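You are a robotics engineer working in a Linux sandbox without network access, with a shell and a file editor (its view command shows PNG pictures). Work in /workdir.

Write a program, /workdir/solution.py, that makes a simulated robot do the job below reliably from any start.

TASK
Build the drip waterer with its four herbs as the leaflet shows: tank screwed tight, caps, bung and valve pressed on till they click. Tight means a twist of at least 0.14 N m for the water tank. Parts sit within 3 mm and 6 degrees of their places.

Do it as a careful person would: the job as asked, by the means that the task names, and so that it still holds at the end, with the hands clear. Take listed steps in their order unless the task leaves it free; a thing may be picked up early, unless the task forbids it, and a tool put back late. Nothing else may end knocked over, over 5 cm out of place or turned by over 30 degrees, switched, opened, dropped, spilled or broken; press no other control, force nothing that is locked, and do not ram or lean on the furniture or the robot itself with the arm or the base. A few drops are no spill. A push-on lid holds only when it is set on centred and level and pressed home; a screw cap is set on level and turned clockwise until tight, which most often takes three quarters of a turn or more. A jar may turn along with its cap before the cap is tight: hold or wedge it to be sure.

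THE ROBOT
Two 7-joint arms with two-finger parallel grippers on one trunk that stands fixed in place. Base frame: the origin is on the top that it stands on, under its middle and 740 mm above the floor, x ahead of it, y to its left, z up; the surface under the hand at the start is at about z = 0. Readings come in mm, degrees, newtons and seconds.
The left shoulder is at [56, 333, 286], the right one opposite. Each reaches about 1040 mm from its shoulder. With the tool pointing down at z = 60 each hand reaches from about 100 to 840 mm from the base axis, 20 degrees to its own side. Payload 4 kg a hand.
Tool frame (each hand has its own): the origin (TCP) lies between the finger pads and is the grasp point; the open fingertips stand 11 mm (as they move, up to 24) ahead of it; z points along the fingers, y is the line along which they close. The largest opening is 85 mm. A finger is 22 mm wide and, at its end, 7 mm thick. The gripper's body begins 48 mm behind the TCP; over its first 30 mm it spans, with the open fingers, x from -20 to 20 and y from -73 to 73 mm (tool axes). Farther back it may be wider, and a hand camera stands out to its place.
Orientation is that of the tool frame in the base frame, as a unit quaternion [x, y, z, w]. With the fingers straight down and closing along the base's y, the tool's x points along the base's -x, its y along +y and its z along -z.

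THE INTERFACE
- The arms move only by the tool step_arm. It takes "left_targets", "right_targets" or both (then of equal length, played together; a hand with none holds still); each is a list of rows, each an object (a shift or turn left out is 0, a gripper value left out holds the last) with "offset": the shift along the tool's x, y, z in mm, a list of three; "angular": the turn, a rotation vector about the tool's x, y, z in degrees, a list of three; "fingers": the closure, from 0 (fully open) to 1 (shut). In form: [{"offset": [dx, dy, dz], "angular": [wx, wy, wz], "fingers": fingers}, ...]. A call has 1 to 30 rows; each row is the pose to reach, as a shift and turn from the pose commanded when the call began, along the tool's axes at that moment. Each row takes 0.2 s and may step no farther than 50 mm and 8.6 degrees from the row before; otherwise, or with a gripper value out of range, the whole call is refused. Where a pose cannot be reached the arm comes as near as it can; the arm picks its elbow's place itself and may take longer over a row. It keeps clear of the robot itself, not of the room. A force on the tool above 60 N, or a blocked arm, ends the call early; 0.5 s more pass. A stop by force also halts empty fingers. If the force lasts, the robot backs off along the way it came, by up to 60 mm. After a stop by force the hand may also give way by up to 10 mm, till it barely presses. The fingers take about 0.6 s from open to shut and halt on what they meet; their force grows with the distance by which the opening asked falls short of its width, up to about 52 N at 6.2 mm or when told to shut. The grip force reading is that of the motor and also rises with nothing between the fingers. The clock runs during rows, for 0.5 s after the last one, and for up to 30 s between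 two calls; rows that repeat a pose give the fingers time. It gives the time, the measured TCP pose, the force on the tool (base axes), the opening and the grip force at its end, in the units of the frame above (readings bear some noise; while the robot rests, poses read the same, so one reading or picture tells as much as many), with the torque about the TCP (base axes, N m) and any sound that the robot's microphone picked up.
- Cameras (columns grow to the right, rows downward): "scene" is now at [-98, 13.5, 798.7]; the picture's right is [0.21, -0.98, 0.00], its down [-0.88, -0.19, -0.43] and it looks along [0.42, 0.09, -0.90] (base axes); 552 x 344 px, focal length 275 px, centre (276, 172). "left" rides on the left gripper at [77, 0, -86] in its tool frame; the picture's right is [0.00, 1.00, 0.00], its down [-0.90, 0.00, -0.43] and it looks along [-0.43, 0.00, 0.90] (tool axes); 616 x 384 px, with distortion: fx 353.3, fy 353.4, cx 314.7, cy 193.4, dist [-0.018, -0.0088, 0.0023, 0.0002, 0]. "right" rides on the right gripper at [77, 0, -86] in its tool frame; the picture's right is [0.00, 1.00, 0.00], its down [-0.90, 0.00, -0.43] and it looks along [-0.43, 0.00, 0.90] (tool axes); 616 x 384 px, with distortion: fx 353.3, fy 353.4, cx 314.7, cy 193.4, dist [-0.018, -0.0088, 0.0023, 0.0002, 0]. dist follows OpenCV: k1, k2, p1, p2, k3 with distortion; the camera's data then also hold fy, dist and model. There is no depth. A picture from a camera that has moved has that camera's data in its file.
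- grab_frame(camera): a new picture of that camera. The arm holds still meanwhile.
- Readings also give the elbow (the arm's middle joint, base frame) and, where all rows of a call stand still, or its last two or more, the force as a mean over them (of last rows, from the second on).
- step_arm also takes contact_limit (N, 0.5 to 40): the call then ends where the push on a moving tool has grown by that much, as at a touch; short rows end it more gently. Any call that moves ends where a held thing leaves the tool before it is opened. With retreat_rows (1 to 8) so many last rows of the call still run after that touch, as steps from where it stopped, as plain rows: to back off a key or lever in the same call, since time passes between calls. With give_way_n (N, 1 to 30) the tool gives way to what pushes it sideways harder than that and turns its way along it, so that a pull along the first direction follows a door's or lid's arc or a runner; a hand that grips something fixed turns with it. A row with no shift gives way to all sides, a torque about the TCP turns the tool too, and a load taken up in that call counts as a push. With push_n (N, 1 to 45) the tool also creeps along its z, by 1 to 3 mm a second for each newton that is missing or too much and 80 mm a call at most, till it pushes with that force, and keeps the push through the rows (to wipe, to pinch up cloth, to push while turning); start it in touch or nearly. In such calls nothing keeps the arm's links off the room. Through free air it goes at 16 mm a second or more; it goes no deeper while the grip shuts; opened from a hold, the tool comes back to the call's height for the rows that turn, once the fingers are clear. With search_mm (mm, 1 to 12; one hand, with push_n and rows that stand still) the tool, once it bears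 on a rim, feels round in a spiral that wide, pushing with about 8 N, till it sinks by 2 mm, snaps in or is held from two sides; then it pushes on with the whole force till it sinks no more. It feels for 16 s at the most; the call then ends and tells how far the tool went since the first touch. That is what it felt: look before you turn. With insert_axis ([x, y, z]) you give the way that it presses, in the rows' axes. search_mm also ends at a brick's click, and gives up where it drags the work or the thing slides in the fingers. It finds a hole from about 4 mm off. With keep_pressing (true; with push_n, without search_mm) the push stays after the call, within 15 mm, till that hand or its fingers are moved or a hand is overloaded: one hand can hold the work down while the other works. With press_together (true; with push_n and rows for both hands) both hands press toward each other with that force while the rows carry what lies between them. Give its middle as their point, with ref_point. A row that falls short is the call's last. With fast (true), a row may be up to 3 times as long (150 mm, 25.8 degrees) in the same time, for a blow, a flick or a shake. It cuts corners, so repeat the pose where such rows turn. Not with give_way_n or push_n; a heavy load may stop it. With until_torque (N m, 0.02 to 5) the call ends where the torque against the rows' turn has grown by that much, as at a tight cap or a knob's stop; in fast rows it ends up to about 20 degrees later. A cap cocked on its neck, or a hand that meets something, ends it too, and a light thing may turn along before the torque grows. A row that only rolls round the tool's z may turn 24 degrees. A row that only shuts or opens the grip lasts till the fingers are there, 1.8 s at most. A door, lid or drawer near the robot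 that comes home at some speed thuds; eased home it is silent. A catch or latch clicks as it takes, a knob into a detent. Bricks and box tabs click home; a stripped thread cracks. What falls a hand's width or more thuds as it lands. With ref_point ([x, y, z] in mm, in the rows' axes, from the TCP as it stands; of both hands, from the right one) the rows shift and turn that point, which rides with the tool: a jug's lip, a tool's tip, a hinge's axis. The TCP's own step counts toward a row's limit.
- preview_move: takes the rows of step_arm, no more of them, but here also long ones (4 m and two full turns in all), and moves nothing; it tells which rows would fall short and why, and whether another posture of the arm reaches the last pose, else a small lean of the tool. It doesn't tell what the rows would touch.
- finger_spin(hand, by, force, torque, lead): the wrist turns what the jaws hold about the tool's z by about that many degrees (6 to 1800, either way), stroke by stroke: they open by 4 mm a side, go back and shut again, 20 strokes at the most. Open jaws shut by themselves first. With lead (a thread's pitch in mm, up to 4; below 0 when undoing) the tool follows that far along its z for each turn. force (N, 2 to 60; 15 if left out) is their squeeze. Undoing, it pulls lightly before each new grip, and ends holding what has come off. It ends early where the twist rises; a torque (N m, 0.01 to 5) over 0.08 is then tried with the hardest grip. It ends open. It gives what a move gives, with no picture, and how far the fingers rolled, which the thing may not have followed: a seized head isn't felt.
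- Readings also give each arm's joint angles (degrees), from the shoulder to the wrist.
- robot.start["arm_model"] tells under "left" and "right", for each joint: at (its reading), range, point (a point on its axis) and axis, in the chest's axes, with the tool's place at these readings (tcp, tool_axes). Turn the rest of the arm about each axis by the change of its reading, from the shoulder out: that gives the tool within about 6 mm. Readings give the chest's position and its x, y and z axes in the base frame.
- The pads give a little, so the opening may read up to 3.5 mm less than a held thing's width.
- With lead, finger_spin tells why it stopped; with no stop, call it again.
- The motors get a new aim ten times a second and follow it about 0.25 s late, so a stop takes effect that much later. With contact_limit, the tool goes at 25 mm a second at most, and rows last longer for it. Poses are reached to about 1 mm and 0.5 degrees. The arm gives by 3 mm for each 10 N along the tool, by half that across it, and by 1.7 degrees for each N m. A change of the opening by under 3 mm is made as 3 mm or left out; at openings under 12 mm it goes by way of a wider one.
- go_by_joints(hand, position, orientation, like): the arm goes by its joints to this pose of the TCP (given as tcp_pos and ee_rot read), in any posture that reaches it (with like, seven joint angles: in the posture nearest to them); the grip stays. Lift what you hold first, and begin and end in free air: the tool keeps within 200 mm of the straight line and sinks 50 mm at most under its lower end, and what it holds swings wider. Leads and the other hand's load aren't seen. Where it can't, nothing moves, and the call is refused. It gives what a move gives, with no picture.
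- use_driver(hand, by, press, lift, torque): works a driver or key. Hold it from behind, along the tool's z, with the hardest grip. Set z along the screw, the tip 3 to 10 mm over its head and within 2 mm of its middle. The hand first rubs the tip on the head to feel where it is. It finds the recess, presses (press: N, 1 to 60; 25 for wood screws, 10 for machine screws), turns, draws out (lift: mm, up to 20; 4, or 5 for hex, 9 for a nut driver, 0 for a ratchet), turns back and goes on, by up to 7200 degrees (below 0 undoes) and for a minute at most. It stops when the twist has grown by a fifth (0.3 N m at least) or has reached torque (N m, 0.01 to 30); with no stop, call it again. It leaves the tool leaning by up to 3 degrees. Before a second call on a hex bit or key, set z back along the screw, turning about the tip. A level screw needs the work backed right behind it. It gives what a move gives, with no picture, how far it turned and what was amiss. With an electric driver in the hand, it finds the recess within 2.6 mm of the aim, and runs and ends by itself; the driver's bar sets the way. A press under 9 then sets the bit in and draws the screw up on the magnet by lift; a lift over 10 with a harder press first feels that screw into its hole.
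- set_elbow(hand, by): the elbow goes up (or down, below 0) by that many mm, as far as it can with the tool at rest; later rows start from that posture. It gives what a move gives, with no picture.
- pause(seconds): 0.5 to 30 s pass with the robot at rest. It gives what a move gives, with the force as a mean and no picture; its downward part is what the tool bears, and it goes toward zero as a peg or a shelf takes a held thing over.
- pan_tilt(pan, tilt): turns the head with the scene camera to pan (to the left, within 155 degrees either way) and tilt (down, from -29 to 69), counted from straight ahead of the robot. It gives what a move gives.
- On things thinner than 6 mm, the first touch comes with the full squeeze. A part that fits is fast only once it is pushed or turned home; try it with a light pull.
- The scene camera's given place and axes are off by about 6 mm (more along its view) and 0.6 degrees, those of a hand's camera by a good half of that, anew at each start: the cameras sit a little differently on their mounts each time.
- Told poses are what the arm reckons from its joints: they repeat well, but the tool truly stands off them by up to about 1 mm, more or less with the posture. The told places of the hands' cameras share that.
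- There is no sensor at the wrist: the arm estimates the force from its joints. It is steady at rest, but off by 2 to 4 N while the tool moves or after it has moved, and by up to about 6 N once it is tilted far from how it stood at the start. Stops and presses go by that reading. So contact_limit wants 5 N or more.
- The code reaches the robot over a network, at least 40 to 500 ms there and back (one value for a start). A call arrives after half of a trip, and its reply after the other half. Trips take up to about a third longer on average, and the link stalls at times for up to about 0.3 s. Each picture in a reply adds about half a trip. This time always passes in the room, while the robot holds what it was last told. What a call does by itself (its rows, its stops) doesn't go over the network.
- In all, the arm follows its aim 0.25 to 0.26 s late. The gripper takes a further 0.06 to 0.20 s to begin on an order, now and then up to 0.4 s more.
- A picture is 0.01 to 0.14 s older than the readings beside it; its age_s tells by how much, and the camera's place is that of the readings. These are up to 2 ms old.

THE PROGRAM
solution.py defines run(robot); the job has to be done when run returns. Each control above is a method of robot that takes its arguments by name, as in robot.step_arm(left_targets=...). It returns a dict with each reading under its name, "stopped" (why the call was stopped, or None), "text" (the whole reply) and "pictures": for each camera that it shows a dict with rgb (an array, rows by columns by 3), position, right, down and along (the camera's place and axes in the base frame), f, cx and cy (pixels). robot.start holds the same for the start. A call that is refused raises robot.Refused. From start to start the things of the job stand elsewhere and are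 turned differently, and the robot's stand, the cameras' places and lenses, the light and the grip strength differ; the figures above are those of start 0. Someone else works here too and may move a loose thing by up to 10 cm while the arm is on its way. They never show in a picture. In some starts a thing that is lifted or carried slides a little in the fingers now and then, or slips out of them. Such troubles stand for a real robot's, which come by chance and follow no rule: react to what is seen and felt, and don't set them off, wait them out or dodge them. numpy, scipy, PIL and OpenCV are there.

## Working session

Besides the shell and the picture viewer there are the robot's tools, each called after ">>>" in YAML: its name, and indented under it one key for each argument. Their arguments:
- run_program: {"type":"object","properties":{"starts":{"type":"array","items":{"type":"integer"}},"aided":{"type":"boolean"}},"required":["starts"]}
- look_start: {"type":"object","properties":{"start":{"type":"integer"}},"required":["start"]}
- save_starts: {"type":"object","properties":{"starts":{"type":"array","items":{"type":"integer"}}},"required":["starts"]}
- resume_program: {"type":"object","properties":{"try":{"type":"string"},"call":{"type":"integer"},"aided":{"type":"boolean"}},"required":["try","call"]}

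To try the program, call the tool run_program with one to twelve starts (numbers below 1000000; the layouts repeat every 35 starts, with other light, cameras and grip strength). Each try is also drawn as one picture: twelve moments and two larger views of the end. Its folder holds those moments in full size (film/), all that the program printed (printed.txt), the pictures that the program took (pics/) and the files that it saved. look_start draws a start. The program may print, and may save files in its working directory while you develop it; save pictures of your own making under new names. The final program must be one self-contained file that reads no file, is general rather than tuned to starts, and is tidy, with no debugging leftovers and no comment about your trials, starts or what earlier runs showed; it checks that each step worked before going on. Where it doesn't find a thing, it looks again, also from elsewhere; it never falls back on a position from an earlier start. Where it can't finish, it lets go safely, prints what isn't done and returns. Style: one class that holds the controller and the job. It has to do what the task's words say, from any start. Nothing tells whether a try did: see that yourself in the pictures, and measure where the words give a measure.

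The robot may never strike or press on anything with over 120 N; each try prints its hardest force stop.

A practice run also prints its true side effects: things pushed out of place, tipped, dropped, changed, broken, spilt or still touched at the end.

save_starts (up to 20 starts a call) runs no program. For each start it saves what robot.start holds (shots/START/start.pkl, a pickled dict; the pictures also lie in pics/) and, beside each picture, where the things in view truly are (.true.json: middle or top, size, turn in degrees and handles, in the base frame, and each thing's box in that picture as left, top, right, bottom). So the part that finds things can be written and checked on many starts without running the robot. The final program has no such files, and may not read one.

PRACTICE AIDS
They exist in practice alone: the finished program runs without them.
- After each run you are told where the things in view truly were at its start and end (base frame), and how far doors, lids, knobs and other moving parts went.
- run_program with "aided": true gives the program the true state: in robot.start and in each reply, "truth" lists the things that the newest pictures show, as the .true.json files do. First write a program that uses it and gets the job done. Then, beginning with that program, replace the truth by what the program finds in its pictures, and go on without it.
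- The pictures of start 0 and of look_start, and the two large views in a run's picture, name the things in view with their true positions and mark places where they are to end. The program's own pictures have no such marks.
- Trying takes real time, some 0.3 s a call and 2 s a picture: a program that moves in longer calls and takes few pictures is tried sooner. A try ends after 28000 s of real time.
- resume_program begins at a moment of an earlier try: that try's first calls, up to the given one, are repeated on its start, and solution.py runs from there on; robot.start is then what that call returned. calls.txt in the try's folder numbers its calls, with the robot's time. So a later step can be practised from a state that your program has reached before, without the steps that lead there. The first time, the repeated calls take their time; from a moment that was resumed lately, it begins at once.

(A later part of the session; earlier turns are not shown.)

View /workdir/tmp/a.png

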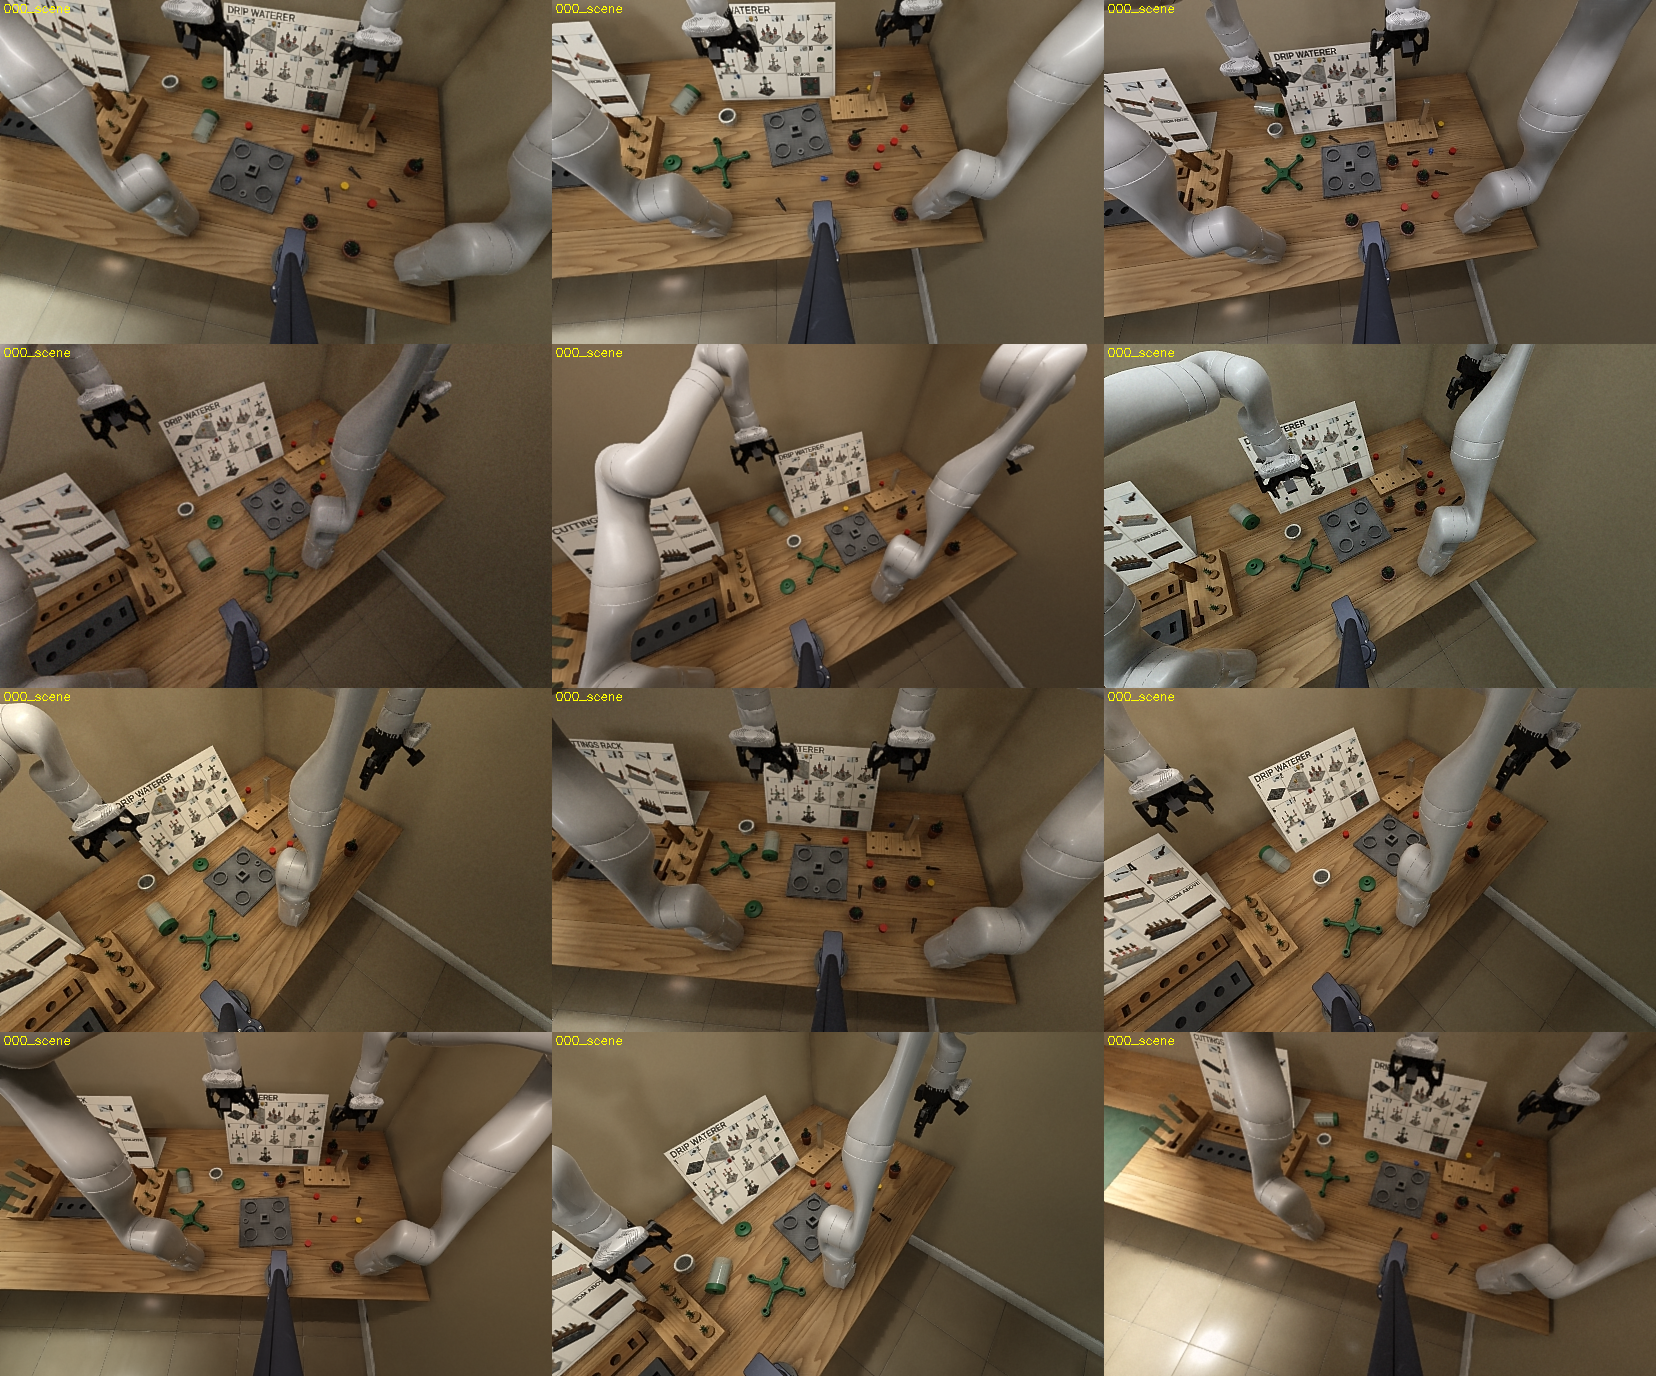

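```bash
cd /workdir; cat > tr.py <<'E'
import json,pickle,collections
for s in range(35):
    t=json.load(open(f'shots/{s}/pics/000_scene.true.json'))['things']
    st=pickle.load(open(f'shots/{s}/start.pkl','rb'))
    c=collections.Counter(x['name'] for x in t)
    print(s,st['left_tcp_pos'],st['right_tcp_pos'],st['head pan, tilt'],len(t))
    print('    ',' | '.join(f"{x['name'].split()[-1]} {x['centre'][0]:.0f},{x['centre'][1]:.0f},{x['centre'][2]:.0f}"+(f" y{x['yaw']:.0f}" if x['name'] in('waterer base','square post') else '')+(f" t{x['tilt']}" if x['tilt'] else '') for x in t))
E
python3 tr.py
```

```text
0 [377.7, 261.1, 332.7] [451.9, -84.5, 272.0] [12.4, 64.8] 16
     base 243,163,22 y-98 | post 462,-155,79 y-90 | cross 167,487,21 | herb 117,-36,42 | dripper 312,-156,6 t86 | herb 65,-156,42 | dripper 468,-231,6 t86 | herb 324,-9,42 | dripper 219,-79,6 t86 | herb 353,-325,42 | dripper 262,-277,6 t86 | strainer 533,544,16 | lid 574,410,15 | cap 217,-212,10 | cap 442,28,10 | cap 414,219,10
1 [415.1, 197.6, 286.0] [480.9, -252.9, 252.1] [-3.8, 68.8] 16
     base 347,73,22 y-80 | post 462,-205,79 y-90 | cross 254,324,21 | herb 158,-99,42 | dripper 245,-336,6 t86 | herb 30,-231,42 | dripper 96,130,6 t86 | herb 286,-123,42 | dripper 515,-143,6 t86 | herb 429,-328,42 | dripper 344,-150,6 t86 | strainer 429,313,16 | lid 269,492,15 | cap 266,-213,10 | cap 288,-263,10 | cap 337,-307,10
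2 [478.2, 257.6, 248.1] [439.8, -133.6, 347.7] [-8.1, 64.4] 16
     base 309,50,22 y-90 | post 462,-255,79 y-90 | cross 317,294,21 | herb 52,-116,42 | dripper 446,100,6 t86 | herb 104,59,42 | dripper 240,-286,6 t86 | herb 298,-108,42 | dripper 342,-200,6 t86 | herb 222,-205,42 | dripper 508,-273,6 t86 | strainer 517,329,16 | lid 450,203,15 | cap 323,-349,10 | cap 158,-239,10 | cap 292,-196,10
3 [543.9, -17.4, 347.8] [167.6, -662.7, 311.4] [-35.1, 60.8] 16
     base 298,-338,22 y-89 | post 462,-655,79 y-90 | cross 91,-164,21 | herb 54,-670,42 | dripper 597,-579,6 t86 | herb 259,-664,42 | dripper 448,-368,6 t86 | herb 257,-500,42 | dripper 446,-263,6 t86 | herb 291,-793,42 | dripper 203,-781,6 t86 | strainer 482,-41,16 | lid 377,-106,15 | cap 441,-754,10 | cap 85,-579,10 | cap 305,-583,10
4 [539.3, -67.9, 332.3] [205.6, -781.2, 267.6] [-25.8, 52.9] 16
     base 309,-350,22 y-90 | post 462,-655,79 y-90 | cross 260,-149,21 | dripper 199,-635,6 t86 | herb 87,-527,42 | dripper 317,-729,6 t86 | herb 67,-672,42 | dripper 427,-482,6 t86 | herb 310,-602,42 | dripper 361,-764,6 t86 | strainer 391,-95,16 | lid 225,-7,15 | cap 216,-739,10 | cap 239,-810,10 | cap 532,-648,10 | cap 221,-570,10
5 [375.9, -15.3, 265.8] [409.0, -631.5, 315.0] [-28.6, 60.0] 16
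     base 309,-150,22 y-90 | post 462,-455,79 y-90 | cross 256,59,21 | herb 87,-171,42 | dripper 219,-302,6 t86 | herb 250,-408,42 | dripper 497,-527,6 t86 | herb 322,-310,42 | dripper 223,-569,6 t86 | herb 331,-464,42 | dripper 331,-553,6 t86 | strainer 391,57,16 | lid 333,218,15 | cap 384,-553,10 | cap 459,-220,10 | cap 589,-394,10
6 [453.1, -81.9, 284.5] [68.0, -680.3, 343.2] [-49.1, 56.9] 16
     base 274,-312,22 y0 | post 462,-655,79 y-90 | cross 197,-88,21 | herb 168,-490,42 | dripper 170,-695,6 t86 | herb 185,-600,42 | dripper 81,-470,6 t86 | herb 45,-670,42 | dripper 332,-550,6 t86 | herb 295,-662,42 | dripper 378,-813,6 t86 | strainer 516,-70,16 | lid 438,-248,15 | cap 596,-664,10 | cap 327,-795,10 | cap 274,-475,10
7 [418.2, 190.8, 334.6] [441.1, -130.8, 334.0] [4.7, 60.9] 16
     base 305,66,22 y-90 | post 462,-255,79 y-90 | cross 325,377,21 | herb 260,-146,42 | dripper 455,133,6 t86 | herb 502,-368,42 | dripper 133,-258,6 t86 | herb 148,-68,42 | dripper 350,-351,6 t86 | herb 271,-261,42 | dripper 236,-83,6 t86 | strainer 471,368,16 | lid 146,269,15 | cap 347,-119,10 | cap 444,-25,10 | cap 116,-158,10
8 [543.4, -0.0, 319.4] [62.5, -676.9, 345.5] [-43.2, 57.3] 16
     base 296,-480,22 y-85 | post 462,-755,79 y-90 | cross 146,-159,21 | herb 47,-640,42 | dripper 613,-745,6 t86 | herb 78,-831,42 | dripper 92,-498,6 t86 | herb 265,-778,42 | dripper 542,-776,6 t86 | herb 297,-910,42 | dripper 367,-760,6 t86 | strainer 351,-194,16 | lid 229,-295,15 | cap 124,-602,10 | cap 145,-770,10 | cap 328,-654,10
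9 [437.4, 141.8, 341.1] [488.1, -238.8, 247.3] [1.2, 64.0] 16
     base 215,59,22 y-176 | post 462,-255,79 y-90 | cross 209,369,21 | herb 33,-207,42 | dripper 233,-165,6 t86 | herb 591,-244,42 | dripper 463,-62,6 t85 | herb 395,0,42 | dripper 407,-60,6 t86 | herb 502,-379,42 | strainer 431,291,16 | lid 388,189,15 | cap 230,-222,10 | cap 333,-158,10 | cap 523,-225,10 | cap 125,-112,10
10 [376.2, -4.4, 242.9] [64.5, -801.1, 285.9] [-52.2, 53.6] 16
     base 237,-423,22 y-98 | post 462,-755,79 y-90 | cross 184,-180,21 | herb 299,-900,42 | dripper 116,-600,6 t86 | herb 124,-818,42 | herb 259,-773,42 | dripper 47,-612,6 t86 | herb 552,-762,42 | dripper 334,-777,6 t86 | strainer 469,-50,16 | lid 425,-257,15 | cap 211,-688,10 | cap 306,-601,10 | cap 192,-838,10 | cap 362,-578,10
11 [453.2, 78.7, 349.5] [505.3, -306.8, 278.0] [15.8, 67.1] 16
     base 309,50,22 y-90 | post 462,-255,79 y-90 | cross 276,350,21 | herb 215,-124,42 | dripper 451,-74,6 t86 | herb 359,-357,42 | dripper 126,16,6 t86 | herb 247,-386,42 | dripper 54,-203,6 t86 | herb 301,-189,42 | dripper 309,-280,6 t86 | strainer 441,427,16 | lid 422,204,15 | cap 152,-119,10 | cap 624,-236,10 | cap 429,-396,10
12 [454.9, 67.5, 267.4] [384.0, -253.0, 338.2] [-2.4, 65.0] 16
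     base 294,54,22 y-89 | post 462,-255,79 y-90 | cross 252,317,21 | herb 22,-205,42 | dripper 263,-170,6 t86 | herb 207,-101,42 | dripper 496,-222,6 t86 | herb 362,-101,42 | dripper 352,-304,6 t86 | herb 59,-97,42 | dripper 359,-231,6 t86 | strainer 396,326,16 | lid 415,219,15 | cap 350,-410,10 | cap 210,-280,10 | cap 269,-246,10
13 [431.0, 160.3, 310.3] [504.0, -204.2, 256.1] [-6.2, 62.2] 16
     base 330,60,22 y-88 | post 462,-255,79 y-90 | cross 241,301,21 | herb 548,-236,42 | dripper 108,-16,6 t86 | herb 93,-113,42 | dripper 351,-280,6 t86 | herb 129,74,42 | dripper 178,-73,6 t86 | herb 352,-409,42 | dripper 247,-304,6 t86 | strainer 419,315,16 | lid 529,364,15 | cap 333,-171,10 | cap 263,-90,10 | cap 420,-354,10
14 [423.4, 179.2, 272.1] [550.3, -328.0, 249.8] [-10.4, 57.0] 16
     base 309,50,22 y-90 | post 462,-255,79 y-90 | cross 237,268,21 | herb 229,-108,42 | dripper 110,0,6 t86 | herb 367,-376,42 | dripper 593,-197,6 t86 | herb 623,-287,42 | dripper 168,-312,6 t86 | herb 202,-218,42 | dripper 556,-247,6 t86 | strainer 430,318,16 | lid 422,221,15 | cap 167,-61,10 | cap 90,-144,10 | cap 270,-184,10
15 [478.2, 257.9, 288.3] [447.7, -105.7, 288.9] [15.6, 67.7] 16
     base 309,131,22 y-85 | post 462,-155,79 y-90 | cross 241,340,21 | herb 237,-184,42 | dripper 351,312,6 t86 | herb 321,-193,42 | dripper 215,-266,6 t86 | herb 313,-65,42 | dripper 463,-303,6 t86 | herb 36,-138,42 | dripper 215,-117,6 t86 | strainer 469,478,16 | lid 432,311,15 | cap 85,128,10 | cap 458,85,10 | cap 120,-41,10
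16 [444.1, 117.8, 279.1] [401.6, -224.1, 313.3] [14.2, 68.8] 16
     base 216,64,22 y-90 | post 412,-255,79 y-90 | cross 263,285,21 | herb 265,-228,42 | dripper 391,-7,6 t86 | herb 143,-128,42 | dripper 552,-213,6 t86 | herb 253,-108,42 | dripper 291,-166,6 t86 | herb 268,-321,42 | dripper 186,-254,6 t86 | strainer 401,420,16 | lid 389,149,15 | cap 31,-252,10 | cap 133,-351,10 | cap 497,-185,10
17 [414.5, 352.6, 315.2] [375.1, -26.9, 274.2] [12.4, 64.4] 16
     base 224,159,22 y168 | post 462,-155,79 y-90 | cross 286,391,21 | herb 95,-32,42 | dripper 414,73,6 t86 | herb 58,-153,42 | dripper 428,190,6 t86 | herb 172,-15,42 | dripper 325,-59,6 t86 | herb 442,-275,42 | dripper 262,-60,6 t86 | strainer 412,556,16 | lid 434,308,15 | cap 312,-225,10 | cap 636,-101,10 | cap 580,-123,10
18 [538.3, -71.7, 334.1] [62.2, -676.9, 345.8] [-33.4, 59.0] 16
     base 309,-350,22 y-90 | post 462,-655,79 y-90 | cross 317,-143,21 | herb 122,-447,42 | dripper 200,-577,6 t86 | herb 57,-564,42 | dripper 464,-462,6 t86 | herb 326,-619,42 | dripper 247,-770,6 t86 | herb 227,-642,42 | dripper 416,-795,6 t86 | strainer 430,51,16 | lid 488,-45,15 | cap 86,-673,10 | cap 318,-818,10 | cap 338,-556,10
19 [495.2, 401.5, 262.4] [456.1, -62.3, 278.4] [17.2, 63.7] 16
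     base 223,142,22 y-90 | post 462,-155,79 y-90 | cross 305,371,21 | herb 410,-300,42 | dripper 462,205,6 t86 | herb 314,-113,42 | dripper 130,-133,6 t86 | herb 279,-26,42 | dripper 144,-73,6 t86 | herb 565,-118,42 | dripper 580,-216,6 t86 | strainer 540,443,16 | lid 439,294,15 | cap 82,-157,10 | cap 344,-319,10 | cap 446,135,10
20 [468.4, 275.9, 249.9] [445.1, -112.8, 293.0] [8.1, 67.1] 16
     base 300,95,22 y-89 | post 462,-205,79 y-90 | cross 222,333,21 | herb 198,-98,42 | dripper 152,123,6 t86 | herb 109,-79,42 | dripper 403,-369,6 t86 | herb 321,-344,42 | dripper 268,-136,6 t86 | herb 85,90,42 | dripper 294,-258,6 t86 | strainer 424,512,16 | lid 432,256,15 | cap 47,-198,10 | cap 541,-275,10 | cap 231,-203,10
21 [444.7, 442.2, 326.5] [375.1, -30.9, 313.8] [14.5, 65.0] 16
     base 309,150,22 y-90 | post 462,-155,79 y-90 | cross 273,398,21 | herb 64,91,42 | dripper 131,126,6 t86 | herb 188,-276,42 | dripper 21,-82,6 t86 | herb 386,-254,42 | dripper 464,158,6 t86 | herb 300,-96,42 | dripper 347,-27,6 t86 | strainer 312,551,16 | lid 516,443,15 | cap 229,-136,10 | cap 170,-25,10 | cap 469,78,10
22 [371.5, -59.7, 327.6] [210.9, -781.1, 284.3] [-32.8, 60.8] 16
     base 313,-339,22 y-83 | post 462,-655,79 y-90 | cross 166,-53,21 | herb 40,-603,42 | dripper 584,-646,6 t86 | herb 290,-545,42 | dripper 423,-763,6 t86 | herb 178,-681,42 | dripper 344,-790,6 t86 | herb 337,-659,42 | dripper 110,-489,6 t86 | strainer 322,-86,16 | lid 466,30,15 | cap 110,-556,10 | cap 405,-491,10 | cap 273,-715,10
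23 [446.7, 108.9, 265.1] [496.9, -382.7, 323.6] [9.0, 65.3] 16
     base 323,59,22 y-93 | post 462,-255,79 y-90 | cross 251,383,21 | herb 111,-87,42 | dripper 261,-243,6 t86 | herb 318,-149,42 | dripper 508,-195,6 t86 | herb 200,-152,42 | dripper 342,-258,6 t86 | herb 60,-177,42 | dripper 612,-203,6 t86 | strainer 301,228,16 | lid 445,304,15 | cap 151,-383,10 | cap 385,-376,10 | cap 557,-288,10
24 [416.5, 194.3, 315.0] [440.7, -131.9, 266.2] [26.2, 68.8] 16
     base 238,188,22 y175 | post 462,-155,79 y-90 | cross 253,457,21 | herb 253,28,42 | dripper 392,-318,6 t86 | herb 282,-67,42 | dripper 579,-145,6 t86 | herb 238,-291,42 | dripper 263,-188,6 t86 | herb 23,-140,42 | dripper 415,42,6 t86 | strainer 397,376,16 | lid 540,462,15 | cap 155,-172,10 | cap 349,-172,10 | cap 498,-258,10
25 [542.1, -16.6, 329.3] [64.9, -801.8, 273.4] [-55.9, 53.1] 16
     base 307,-436,22 y-89 | post 462,-755,79 y-90 | cross 215,-183,21 | herb 113,-457,42 | herb 71,-639,42 | herb 335,-763,42 | dripper 134,-781,6 t86 | herb 276,-898,42 | strainer 374,-243,16 | lid 490,-141,15 | cap 245,-753,10 | cap 60,-544,10 | cap 249,-606,10 | cap 248,-696,10 | tank 395,-114,30 t90 | bung 229,-819,13
26 [374.4, -36.9, 278.0] [68.4, -805.5, 252.4] [-47.4, 53.5] 16
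     base 263,-414,22 y-90 | post 462,-755,79 y-90 | cross 175,-185,21 | herb 112,-786,42 | dripper 92,-705,6 t86 | herb 276,-833,42 | herb 583,-772,42 | dripper 382,-891,6 t86 | herb 66,-597,42 | dripper 293,-754,6 t86 | strainer 430,-146,16 | lid 426,-245,15 | cap 307,-600,10 | cap 245,-694,10 | cap 200,-644,10 | cap 257,-577,10
27 [374.9, -28.6, 344.0] [167.6, -662.5, 246.6] [-22.5, 61.9] 16
     base 349,-254,22 y8 | post 462,-555,79 y-90 | cross 175,26,21 | herb 230,-679,42 | dripper 187,-224,6 t86 | herb 225,-497,42 | dripper 63,-485,6 t86 | herb 329,-424,42 | dripper 150,-577,6 t86 | herb 322,-510,42 | dripper 427,-694,6 t86 | strainer 323,72,16 | lid 359,-83,15 | cap 537,-594,10 | cap 161,-517,10 | cap 169,-424,10
28 [376.8, -13.6, 273.3] [62.8, -676.3, 318.0] [-53.2, 57.0] 16
     base 302,-436,22 y-91 | post 462,-755,79 y-90 | cross 201,-182,21 | herb 304,-774,42 | dripper 567,-683,6 t86 | herb 223,-632,42 | dripper 232,-804,6 t86 | herb 336,-617,42 | dripper 27,-685,6 t86 | herb 333,-852,42 | dripper 312,-690,6 t86 | strainer 415,-213,16 | lid 571,-142,15 | cap 128,-762,10 | cap 213,-723,10 | cap 81,-470,10
29 [542.1, -44.0, 300.4] [452.7, -539.1, 242.8] [-31.9, 65.4] 16
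     base 258,-189,22 y1 | post 412,-505,79 y-90 | cross 168,94,21 | herb 177,-406,42 | dripper 52,-193,6 t86 | herb 297,-379,42 | dripper 236,-336,6 t86 | herb 476,-617,42 | dripper 524,-506,6 t86 | herb 164,-662,42 | dripper 234,-512,6 t86 | strainer 399,82,16 | lid 356,-17,15 | cap -43,-263,10 | cap 29,-486,10 | cap -4,-374,10
30 [375.5, -24.1, 347.4] [67.8, -805.3, 260.2] [-49.3, 58.3] 16
     base 264,-441,22 y-83 | post 462,-755,79 y-90 | cross 196,-218,21 | herb 560,-770,42 | dripper 333,-789,6 t86 | herb 127,-711,42 | dripper 332,-852,6 t86 | herb 222,-635,42 | dripper 83,-622,6 t86 | herb 326,-699,42 | dripper 461,-536,6 t86 | strainer 526,-61,16 | lid 330,-237,15 | cap 152,-884,10 | cap 279,-855,10 | cap 385,-880,10
31 [371.9, -59.8, 325.2] [210.9, -781.1, 255.0] [-33.5, 61.6] 16
     base 309,-350,22 y-90 | post 462,-655,79 y-90 | cross 162,-119,21 | herb 152,-346,42 | dripper 360,-686,6 t86 | herb 88,-677,42 | herb 357,-776,42 | dripper 505,-697,6 t86 | herb 308,-590,42 | dripper 32,-526,6 t86 | strainer 409,-80,16 | lid 496,34,15 | cap 187,-557,10 | cap 263,-505,10 | cap 282,-663,10 | cap 430,-768,10
32 [430.4, 162.3, 334.2] [443.9, -118.2, 306.0] [4.3, 63.5] 16
     base 203,76,22 y85 | post 462,-205,79 y-90 | cross 319,277,21 | herb 382,76,42 | dripper 345,-338,6 t86 | herb 45,-177,42 | dripper 219,-99,6 t86 | herb 295,-102,42 | dripper 460,27,6 t86 | herb 249,-228,42 | dripper 463,-36,6 t86 | strainer 453,262,16 | lid 388,456,15 | cap 125,-255,10 | cap 305,-242,10 | cap 366,-241,10
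33 [543.2, -14.7, 338.3] [431.8, -499.5, 268.0] [-19.2, 57.6] 16
     base 309,-179,22 y-90 | post 462,-455,79 y-90 | cross 180,180,21 | herb 36,-445,42 | dripper 263,-352,6 t86 | herb 147,-260,42 | herb 438,-582,42 | dripper 336,-393,6 t86 | strainer 433,10,16 | lid 368,236,15 | cap 340,-457,10 | cap 283,-566,10 | cap 456,-228,10 | cap 141,-327,10 | tank 217,-1,30 t90 | valve 448,-105,9 t90
34 [373.2, -47.4, 344.7] [62.6, -677.6, 324.6] [-38.6, 56.9] 16
     base 330,-421,22 y-86 | post 462,-755,79 y-90 | cross 284,-215,21 | herb 142,-511,42 | dripper 105,-736,6 t86 | herb 239,-616,42 | dripper 596,-739,6 t86 | herb 282,-859,42 | dripper 79,-856,6 t86 | herb 330,-716,42 | dripper 214,-853,6 t86 | strainer 412,-195,16 | lid 144,-115,15 | cap 220,-686,10 | cap 104,-570,10 | cap 156,-618,10
```

```bash
cd /workdir; cat > lib0.py <<'E'
import numpy as np, cv2, pickle
from scipy.spatial.transform import Rotation as Rot
def ray(p,u,v):
    K=np.array([[p['f'],0,p['cx']],[0,p.get('fy',p['f']),p['cy']],[0,0,1.]])
    d=np.array(p.get('dist',np.zeros(5)),float)
    q=cv2.undistortPoints(np.array([[[u,v]]],float),K,d)[0,0]
    r=q[0]*np.array(p['right'])+q[1]*np.array(p['down'])+np.array(p['along'])
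    return r/np.linalg.norm(r)
def hit(p,u,v,z=0):
    r=ray(p,u,v); o=np.array(p['position']); return o+r*(z-o[2])/r[2]
def load(s): return pickle.load(open(f'/workdir/shots/{s}/start.pkl','rb'))
E
python3 -c "
from lib0 import *
s=load(0); P=s['pictures']
print(hit(P['left'],60,205),hit(P['left'],378,208),hit(P['right'],322,173))
for z in (150,200,220,250): print(z,hit(P['scene'],362,15,z))
for s in range(35):
    P=load(s)['pictures']; print(s,[(P[c]['f'],P[c].get('fy'),P[c]['cx'],P[c]['cy'],P[c]['rgb'].shape) for c in P], P['left']['dist'], P['scene']['position'])
"
```

```text
[518.46826191 -84.01306371   0.        ] [523.30582796 345.41186385   0.        ] [521.92994177 -77.42753894   0.        ]
150 [870.49313662 -87.73094186 150.        ]
200 [795.84436704 -79.92834113 200.        ]
220 [765.9848592  -76.80730084 220.        ]
250 [721.19559745 -72.12574041 250.        ]
0 [(275.0, None, 276.0, 172.0, (344, 552, 3)), (353.3, 353.4, 314.7, 193.4, (384, 616, 3)), (353.3, 353.4, 314.7, 193.4, (384, 616, 3))] [-0.018  -0.0088  0.0023  0.0002  0.    ] [-98.   13.5 798.7]
1 [(256.3, None, 276.0, 172.0, (344, 552, 3)), (353.3, 353.4, 314.7, 193.4, (384, 616, 3)), (353.3, 353.4, 314.7, 193.4, (384, 616, 3))] [-0.018  -0.0088  0.0023  0.0002  0.    ] [-102.1   -3.8  794.5]
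2 [(235.4, None, 276.0, 172.0, (344, 552, 3)), (353.3, 353.4, 314.7, 193.4, (384, 616, 3)), (353.3, 353.4, 314.7, 193.4, (384, 616, 3))] [-0.018  -0.0088  0.0023  0.0002  0.    ] [-96.7  -9.1 799.1]
3 [(238.7, None, 276.0, 172.0, (344, 552, 3)), (353.3, 353.4, 314.7, 193.4, (384, 616, 3)), (353.3, 353.4, 314.7, 193.4, (384, 616, 3))] [-0.018  -0.0088  0.0023  0.0002  0.    ] [-103.9  -39.5  803.4]
4 [(207.4, None, 276.0, 172.0, (344, 552, 3)), (353.3, 353.4, 314.7, 193.4, (384, 616, 3)), (353.3, 353.4, 314.7, 193.4, (384, 616, 3))] [-0.018  -0.0088  0.0023  0.0002  0.    ] [-90.  -33.8 813.4]
5 [(235.8, None, 276.0, 172.0, (344, 552, 3)), (353.3, 353.4, 314.7, 193.4, (384, 616, 3)), (353.3, 353.4, 314.7, 193.4, (384, 616, 3))] [-0.018  -0.0088  0.0023  0.0002  0.    ] [-98.8 -33.3 804.3]
6 [(246.6, None, 276.0, 172.0, (344, 552, 3)), (353.3, 353.4, 314.7, 193.4, (384, 616, 3)), (353.3, 353.4, 314.7, 193.4, (384, 616, 3))] [-0.018  -0.0088  0.0023  0.0002  0.    ] [-112.   -55.3  808.1]
7 [(240.5, None, 276.0, 172.0, (344, 552, 3)), (353.3, 353.4, 314.7, 193.4, (384, 616, 3)), (353.3, 353.4, 314.7, 193.4, (384, 616, 3))] [-0.018  -0.0088  0.0023  0.0002  0.    ] [-91.8   5.6 803.2]
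8 [(259.3, None, 276.0, 172.0, (344, 552, 3)), (353.3, 353.4, 314.7, 193.4, (384, 616, 3)), (353.3, 353.4, 314.7, 193.4, (384, 616, 3))] [-0.018  -0.0088  0.0023  0.0002  0.    ] [-107.   -49.9  807.7]
9 [(205.2, None, 276.0, 172.0, (344, 552, 3)), (353.3, 353.4, 314.7, 193.4, (384, 616, 3)), (353.3, 353.4, 314.7, 193.4, (384, 616, 3))] [-0.018  -0.0088  0.0023  0.0002  0.    ] [-95.5   1.3 799.6]
10 [(258.6, None, 276.0, 172.0, (344, 552, 3)), (353.3, 353.4, 314.7, 193.4, (384, 616, 3)), (353.3, 353.4, 314.7, 193.4, (384, 616, 3))] [-0.018  -0.0088  0.0023  0.0002  0.    ] [-112.8  -60.8  812.5]
11 [(220.6, None, 276.0, 172.0, (344, 552, 3)), (353.3, 353.4, 314.7, 193.4, (384, 616, 3)), (353.3, 353.4, 314.7, 193.4, (384, 616, 3))] [-0.018  -0.0088  0.0023  0.0002  0.    ] [-101.9   16.4  796.2]
12 [(259.2, None, 276.0, 172.0, (344, 552, 3)), (353.3, 353.4, 314.7, 193.4, (384, 616, 3)), (353.3, 353.4, 314.7, 193.4, (384, 616, 3))] [-0.018  -0.0088  0.0023  0.0002  0.    ] [-96.9  -2.6 798.5]
13 [(254.4, None, 276.0, 172.0, (344, 552, 3)), (353.3, 353.4, 314.7, 193.4, (384, 616, 3)), (353.3, 353.4, 314.7, 193.4, (384, 616, 3))] [-0.018  -0.0088  0.0023  0.0002  0.    ] [-93.6  -7.2 801.7]
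14 [(210.0, None, 276.0, 172.0, (344, 552, 3)), (353.3, 353.4, 314.7, 193.4, (384, 616, 3)), (353.3, 353.4, 314.7, 193.4, (384, 616, 3))] [-0.018  -0.0088  0.0023  0.0002  0.    ] [-88.  -13.2 808. ]
15 [(252.6, None, 276.0, 172.0, (344, 552, 3)), (353.3, 353.4, 314.7, 193.4, (384, 616, 3)), (353.3, 353.4, 314.7, 193.4, (384, 616, 3))] [-0.018  -0.0088  0.0023  0.0002  0.    ] [-102.7   16.   795.6]
16 [(224.8, None, 276.0, 172.0, (344, 552, 3)), (353.3, 353.4, 314.7, 193.4, (384, 616, 3)), (353.3, 353.4, 314.7, 193.4, (384, 616, 3))] [-0.018  -0.0088  0.0023  0.0002  0.    ] [-103.8   14.2  794.5]
17 [(282.5, None, 276.0, 172.0, (344, 552, 3)), (353.3, 353.4, 314.7, 193.4, (384, 616, 3)), (353.3, 353.4, 314.7, 193.4, (384, 616, 3))] [-0.018  -0.0088  0.0023  0.0002  0.    ] [-97.6  13.6 799.2]
18 [(284.9, None, 276.0, 172.0, (344, 552, 3)), (353.3, 353.4, 314.7, 193.4, (384, 616, 3)), (353.3, 353.4, 314.7, 193.4, (384, 616, 3))] [-0.018  -0.0088  0.0023  0.0002  0.    ] [-100.9  -39.   805.5]
19 [(234.2, None, 276.0, 172.0, (344, 552, 3)), (353.3, 353.4, 314.7, 193.4, (384, 616, 3)), (353.3, 353.4, 314.7, 193.4, (384, 616, 3))] [-0.018  -0.0088  0.0023  0.0002  0.    ] [-98.1  19.2 800. ]
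20 [(269.2, None, 276.0, 172.0, (344, 552, 3)), (353.3, 353.4, 314.7, 193.4, (384, 616, 3)), (353.3, 353.4, 314.7, 193.4, (384, 616, 3))] [-0.018  -0.0088  0.0023  0.0002  0.    ] [-100.2    8.5  796.2]
21 [(255.6, None, 276.0, 172.0, (344, 552, 3)), (353.3, 353.4, 314.7, 193.4, (384, 616, 3)), (353.3, 353.4, 314.7, 193.4, (384, 616, 3))] [-0.018  -0.0088  0.0023  0.0002  0.    ] [-98.9  15.8 798.5]
22 [(229.3, None, 276.0, 172.0, (344, 552, 3)), (353.3, 353.4, 314.7, 193.4, (384, 616, 3)), (353.3, 353.4, 314.7, 193.4, (384, 616, 3))] [-0.018  -0.0088  0.0023  0.0002  0.    ] [-102.3  -37.3  803.4]
23 [(284.2, None, 276.0, 172.0, (344, 552, 3)), (353.3, 353.4, 314.7, 193.4, (384, 616, 3)), (353.3, 353.4, 314.7, 193.4, (384, 616, 3))] [-0.018  -0.0088  0.0023  0.0002  0.    ] [-98.    9.7 798.2]
24 [(223.7, None, 276.0, 172.0, (344, 552, 3)), (353.3, 353.4, 314.7, 193.4, (384, 616, 3)), (353.3, 353.4, 314.7, 193.4, (384, 616, 3))] [-0.018  -0.0088  0.0023  0.0002  0.    ] [-107.9   25.6  794.5]
25 [(235.4, None, 276.0, 172.0, (344, 552, 3)), (353.3, 353.4, 314.7, 193.4, (384, 616, 3)), (353.3, 353.4, 314.7, 193.4, (384, 616, 3))] [-0.018  -0.0088  0.0023  0.0002  0.    ] [-116.6  -64.2  813.2]
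26 [(279.6, None, 276.0, 172.0, (344, 552, 3)), (353.3, 353.4, 314.7, 193.4, (384, 616, 3)), (353.3, 353.4, 314.7, 193.4, (384, 616, 3))] [-0.018  -0.0088  0.0023  0.0002  0.    ] [-107.8  -56.7  812.6]
27 [(272.2, None, 276.0, 172.0, (344, 552, 3)), (353.3, 353.4, 314.7, 193.4, (384, 616, 3)), (353.3, 353.4, 314.7, 193.4, (384, 616, 3))] [-0.018  -0.0088  0.0023  0.0002  0.    ] [-97.9 -25.7 802. ]
28 [(207.4, None, 276.0, 172.0, (344, 552, 3)), (353.3, 353.4, 314.7, 193.4, (384, 616, 3)), (353.3, 353.4, 314.7, 193.4, (384, 616, 3))] [-0.018  -0.0088  0.0023  0.0002  0.    ] [-116.1  -58.6  808. ]
29 [(278.1, None, 276.0, 172.0, (344, 552, 3)), (353.3, 353.4, 314.7, 193.4, (384, 616, 3)), (353.3, 353.4, 314.7, 193.4, (384, 616, 3))] [-0.018  -0.0088  0.0023  0.0002  0.    ] [-106.7  -33.2  798.1]
30 [(275.7, None, 276.0, 172.0, (344, 552, 3)), (353.3, 353.4, 314.7, 193.4, (384, 616, 3)), (353.3, 353.4, 314.7, 193.4, (384, 616, 3))] [-0.018  -0.0088  0.0023  0.0002  0.    ] [-113.3  -54.4  806.3]
31 [(264.8, None, 276.0, 172.0, (344, 552, 3)), (353.3, 353.4, 314.7, 193.4, (384, 616, 3)), (353.3, 353.4, 314.7, 193.4, (384, 616, 3))] [-0.018  -0.0088  0.0023  0.0002  0.    ] [-103.6  -37.3  802.4]
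32 [(234.2, None, 276.0, 172.0, (344, 552, 3)), (353.3, 353.4, 314.7, 193.4, (384, 616, 3)), (353.3, 353.4, 314.7, 193.4, (384, 616, 3))] [-0.018  -0.0088  0.0023  0.0002  0.    ] [-95.    4.9 800.1]
33 [(254.0, None, 276.0, 172.0, (344, 552, 3)), (353.3, 353.4, 314.7, 193.4, (384, 616, 3)), (353.3, 353.4, 314.7, 193.4, (384, 616, 3))] [-0.018  -0.0088  0.0023  0.0002  0.    ] [-91.6 -23.9 807.2]
34 [(228.0, None, 276.0, 172.0, (344, 552, 3)), (353.3, 353.4, 314.7, 193.4, (384, 616, 3)), (353.3, 353.4, 314.7, 193.4, (384, 616, 3))] [-0.018  -0.0088  0.0023  0.0002  0.    ] [-102.7  -45.7  808.2]
```

```bash
cd /workdir; cat > dev.py <<'E'
import numpy as np, cv2, pickle, time
from scipy.spatial.transform import Rotation as Rot
def Rz(a): return Rot.from_euler('z',a,degrees=True).as_matrix()
def Ry(a): return Rot.from_euler('y',a,degrees=True).as_matrix()
def Rx(a): return Rot.from_euler('x',a,degrees=True).as_matrix()
DOWN=np.diag([-1.,1,-1])
def down(yaw=0,tilt=0): return Rz(yaw)@Ry(-tilt)@DOWN
class Dev:
    def __init__(s,robot):
        s.r=robot; s.last=robot.start; s.n=0
        s.p={h:np.array(robot.start[h+'_tcp_pos'],float) for h in('left','right')}
        s.R={h:Rot.from_quat(robot.start[h+'_ee_rot']).as_matrix() for h in('left','right')}
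    def meas(s,h): return np.array(s.last[h+'_tcp_pos'],float),Rot.from_quat(s.last[h+'_ee_rot']).as_matrix()
    def sync(s,h): s.p[h],s.R[h]=s.meas(h)
    def rows(s,h,p,R,step=40,ang=8,fingers=None):
        p0,R0=s.p[h],s.R[h]
        d=R0.T@(np.array(p,float)-p0); w=Rot.from_matrix(R0.T@R).as_rotvec(degrees=True)
        n=max(1,int(np.ceil(max(np.linalg.norm(d)/step,np.linalg.norm(w)/ang))))
        out=[{'offset':list(d*k/n),'angular':list(w*k/n)} for k in range(1,n+1)]
        if fingers is not None:
            for o in out: o['fingers']=fingers
        return out
    def move(s,h,p,R=None,step=40,fingers=None,hold=0,show=True,**kw):
        R=s.R[h] if R is None else R
        rows=s.rows(h,p,R,step,fingers=fingers)
        if len(rows)+hold>30:
            pm=(s.p[h]+np.array(p))/2; Rm=s.R[h]@Rot.from_rotvec(Rot.from_matrix(s.R[h].T@R).as_rotvec()/2).as_matrix()
            r=s.move(h,pm,Rm,step,fingers,0,show,**kw)
            if r['stopped']: return r
            return s.move(h,p,R,step,fingers,hold,show,**kw)
        rows+= [rows[-1]]*hold
        r=s.r.step_arm(**{h+'_targets':rows},**kw); s.last=r
        s.p[h],s.R[h]=np.array(p,float),R
        if r['stopped']: s.sync(h)
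        if show: s.rep(h,p)
        return r
    def rep(s,h,p=None):
        r=s.last; pm,Rm=s.meas(h)
        print(h,'t',r['time_s'],'aim',None if p is None else np.round(p,1),'at',pm,'dR',np.round(Rot.from_matrix(Rm@s.R[h].T).as_rotvec(degrees=True),1),'F',r[h+'_wrist_force'],'M',r[h+'_moment'],'open',r[h+'_opening'],r[h+'_grip_force'],'stop',r['stopped'],'J',r[h+'_joint angles'],'pics',list(r.get('pictures',{})))
        std=('time_s','left_','right_','chest','head')
        for l in r['text'].split('\n'):
            if not l.startswith(std): print('   >>',l)
    def grip(s,h,mm,n=3):
        return s.move(h,s.p[h],s.R[h],fingers=float(np.clip(1-mm/85,0,1)),hold=n)
    def pic(s,c,name=None):
        r=s.r.grab_frame(camera=c); p=r['pictures'][c]
        if name: pickle.dump((p,{k:v for k,v in r.items() if k!='pictures'}),open(name+'.pkl','wb')); cv2.imwrite(name+'.png',p['rgb'][...,::-1])
        return p
E
cat > solution.py <<'E'
import sys; sys.path.insert(0,'/workdir')
from dev import *
def run(robot):
    d=Dev(robot)
    t=time.time()
    d.move('right',[400,-300,330],down(0))
    print(d.last['text']); print(d.last.keys())
    d.move('left',[430,130,280],down(0,35)); d.pic('left','all')
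    for z,x in ((170,530),(100,480),(240,575)):
        for y in (280,180,80,0):
            d.move('left',[x,y,z+15],down(0,30)); d.pic('left',f'l_{z}_{y}')
    d.move('left',[400,200,300],down(0))
    print(time.time()-t)
E
```

```text
(no output)
```

>>> run_program:
  starts: [0]
  aided: true

```text
start 0: the program ran to its end; ended at 32 s after 28 calls; force stops 0; side effects: none; picture: runs/004_start0/film.png
truly, at the start (base frame, mm): waterer base middle [243.0, 163.0, 22.0], turned -98.0 degrees; square post middle [462.0, -155.0, 79.0], turned -90.0 degrees; pipe cross middle [167.0, 487.0, 21.0], turned 109.0 degrees; potted herb middle [117.0, -36.0, 42.0], turned -41.0 degrees; dripper middle [312.0, -156.0, 6.0], turned 143.0 degrees; potted herb middle [65.0, -156.0, 42.0], turned -113.0 degrees; dripper middle [468.0, -231.0, 6.0], turned 121.0 degrees; potted herb middle [324.0, -9.0, 42.0], turned -53.0 degrees; dripper middle [219.0, -79.0, 6.0], turned 105.0 degrees; potted herb middle [353.0, -325.0, 42.0], turned -171.0 degrees; dripper middle [262.0, -277.0, 6.0], turned -58.0 degrees; tank strainer middle [533.0, 544.0, 16.0], turned 127.0 degrees; tank lid middle [574.0, 410.0, 15.0], turned 69.0 degrees; dripper cap middle [217.0, -212.0, 10.0], turned -57.0 degrees; dripper cap middle [442.0, 28.0, 10.0], turned 162.0 degrees; dripper cap middle [414.0, 219.0, 10.0], turned -141.0 degrees
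truly, at the end (base frame, mm): waterer base middle [243.0, 163.0, 22.0], turned -98.0 degrees; square post middle [462.0, -155.0, 79.0], turned -90.0 degrees; pipe cross middle [167.0, 487.0, 21.0], turned 109.0 degrees; potted herb middle [117.0, -36.0, 42.0], turned -41.0 degrees; dripper middle [312.0, -156.0, 6.0], turned 143.0 degrees; potted herb middle [65.0, -156.0, 42.0], turned -113.0 degrees; dripper middle [468.0, -231.0, 6.0], turned 121.0 degrees; potted herb middle [324.0, -9.0, 42.0], turned -53.0 degrees; dripper middle [219.0, -79.0, 6.0], turned 105.0 degrees; potted herb middle [353.0, -325.0, 42.0], turned -171.0 degrees; dripper middle [262.0, -277.0, 6.0], turned -58.0 degrees; tank strainer middle [533.0, 544.0, 16.0], turned 127.0 degrees; tank lid middle [574.0, 410.0, 15.0], turned 69.0 degrees; dripper cap middle [217.0, -212.0, 10.0], turned -57.0 degrees; dripper cap middle [442.0, 28.0, 10.0], turned 162.0 degrees; dripper cap middle [414.0, 219.0, 10.0], turned -141.0 degrees
60.3, 83.0] pics []
   >> left joints allow a turn about the tool's z of: [90.0, -360.0]
left t 15.2 aim [480 280 115] at [480.4 280.  115.2] dR [ 0.  -0.  -0.1] F [-0.6, -0.7, -1.7] M [0.05, -0.11, 0.04] open 85.3 0.1 stop None J [-26.5, 31.5, -49.4, 135.7, 107.9, 30.8, 66.0] pics []
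   >> left joints allow a turn about the tool's z of: [180.0, -250.0]
left t 17.6 aim [480 180 115] at [479.7 180.3 115.9] dR [ 0. -0.  0.] F [-0.9, 0.2, -0.8] M [-0.1, -0.09, 0.06] open 85.3 0.0 stop None J [-7.9, 35.2, -51.2, 129.8, 96.3, 41.7, 62.4] pics []
   >> left joints allow a turn about the tool's z of: [110.0, -240.0]
left t 19.1 aim [480  80 115] at [479.6  79.8 114.5] dR [ 0.1 -0.  -0.1] F [-1.2, 0.3, -1.2] M [-0.11, -0.22, 0.05] open 85.3 0.1 stop None J [8.0, 41.0, -51.6, 119.0, 87.7, 51.6, 62.3] pics []
   >> left joints allow a turn about the tool's z of: [110.0, -240.0]
left t 20.4 aim [480   0 115] at [4.796e+02 1.000e-01 1.146e+02] dR [ 0.2 -0.   0.1] F [-1.1, 0.1, 0.6] M [0.01, -0.05, 0.1] open 85.3 0.0 stop None J [19.0, 45.7, -50.4, 107.9, 82.6, 57.5, 64.5] pics []
   >> left joints allow a turn about the tool's z of: [110.0, -360.0]
left t 23.9 aim [575 280 255] at [575.  278.8 255.1] dR [ 0.  -0.  -0.1] F [-1.8, 0.2, -1.5] M [0.04, -0.28, 0.14] open 85.3 0.0 stop None J [-41.5, 30.9, -71.9, 107.7, 60.4, 46.0, 121.5] pics []
   >> left joints allow a turn about the tool's z of: [60.0, -360.0]
left t 26.1 aim [575 180 255] at [574.8 180.8 254.3] dR [ 0. -0.  0.] F [-1.3, -1.2, -1.0] M [0.13, -0.14, 0.15] open 85.3 0.1 stop None J [-21.7, 31.3, -65.3, 103.5, 62.3, 51.4, 109.4] pics []
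   >> left joints allow a turn about the tool's z of: [70.0, -360.0]
left t 27.6 aim [575  80 255] at [575.   80.5 254.2] dR [ 0.1 -0.   0. ] F [-0.9, -1.1, -0.1] M [0.03, 0.0, 0.0] open 85.3 0.0 stop None J [-2.8, 35.9, -60.6, 94.5, 64.7, 60.1, 101.0] pics []
   >> left joints allow a turn about the tool's z of: [80.0, -360.0]
left t 29.1 aim [575   0 255] at [5.747e+02 1.000e-01 2.545e+02] dR [ 0.1 -0.  -0.1] F [-0.6, -0.4, -1.8] M [-0.09, -0.2, 0.05] open 85.3 0.0 stop None J [10.8, 40.5, -56.6, 84.6, 65.6, 66.2, 98.2] pics []
   >> left joints allow a turn about the tool's z of: [80.0, -360.0]
left t 31.5 aim [400 200 300] at [399.6 200.5 299.5] dR [ 0.   0.1 -0.1] F [0.7, -1.1, -2.4] M [0.19, 0.02, -0.1] open 85.3 0.1 stop None J [-34.8, 30.3, -85.0, 96.9, 30.5, 81.5, 125.7] pics []
   >> left joints allow a turn about the tool's z of: [80.0, -330.0]
24.11770009994507
```

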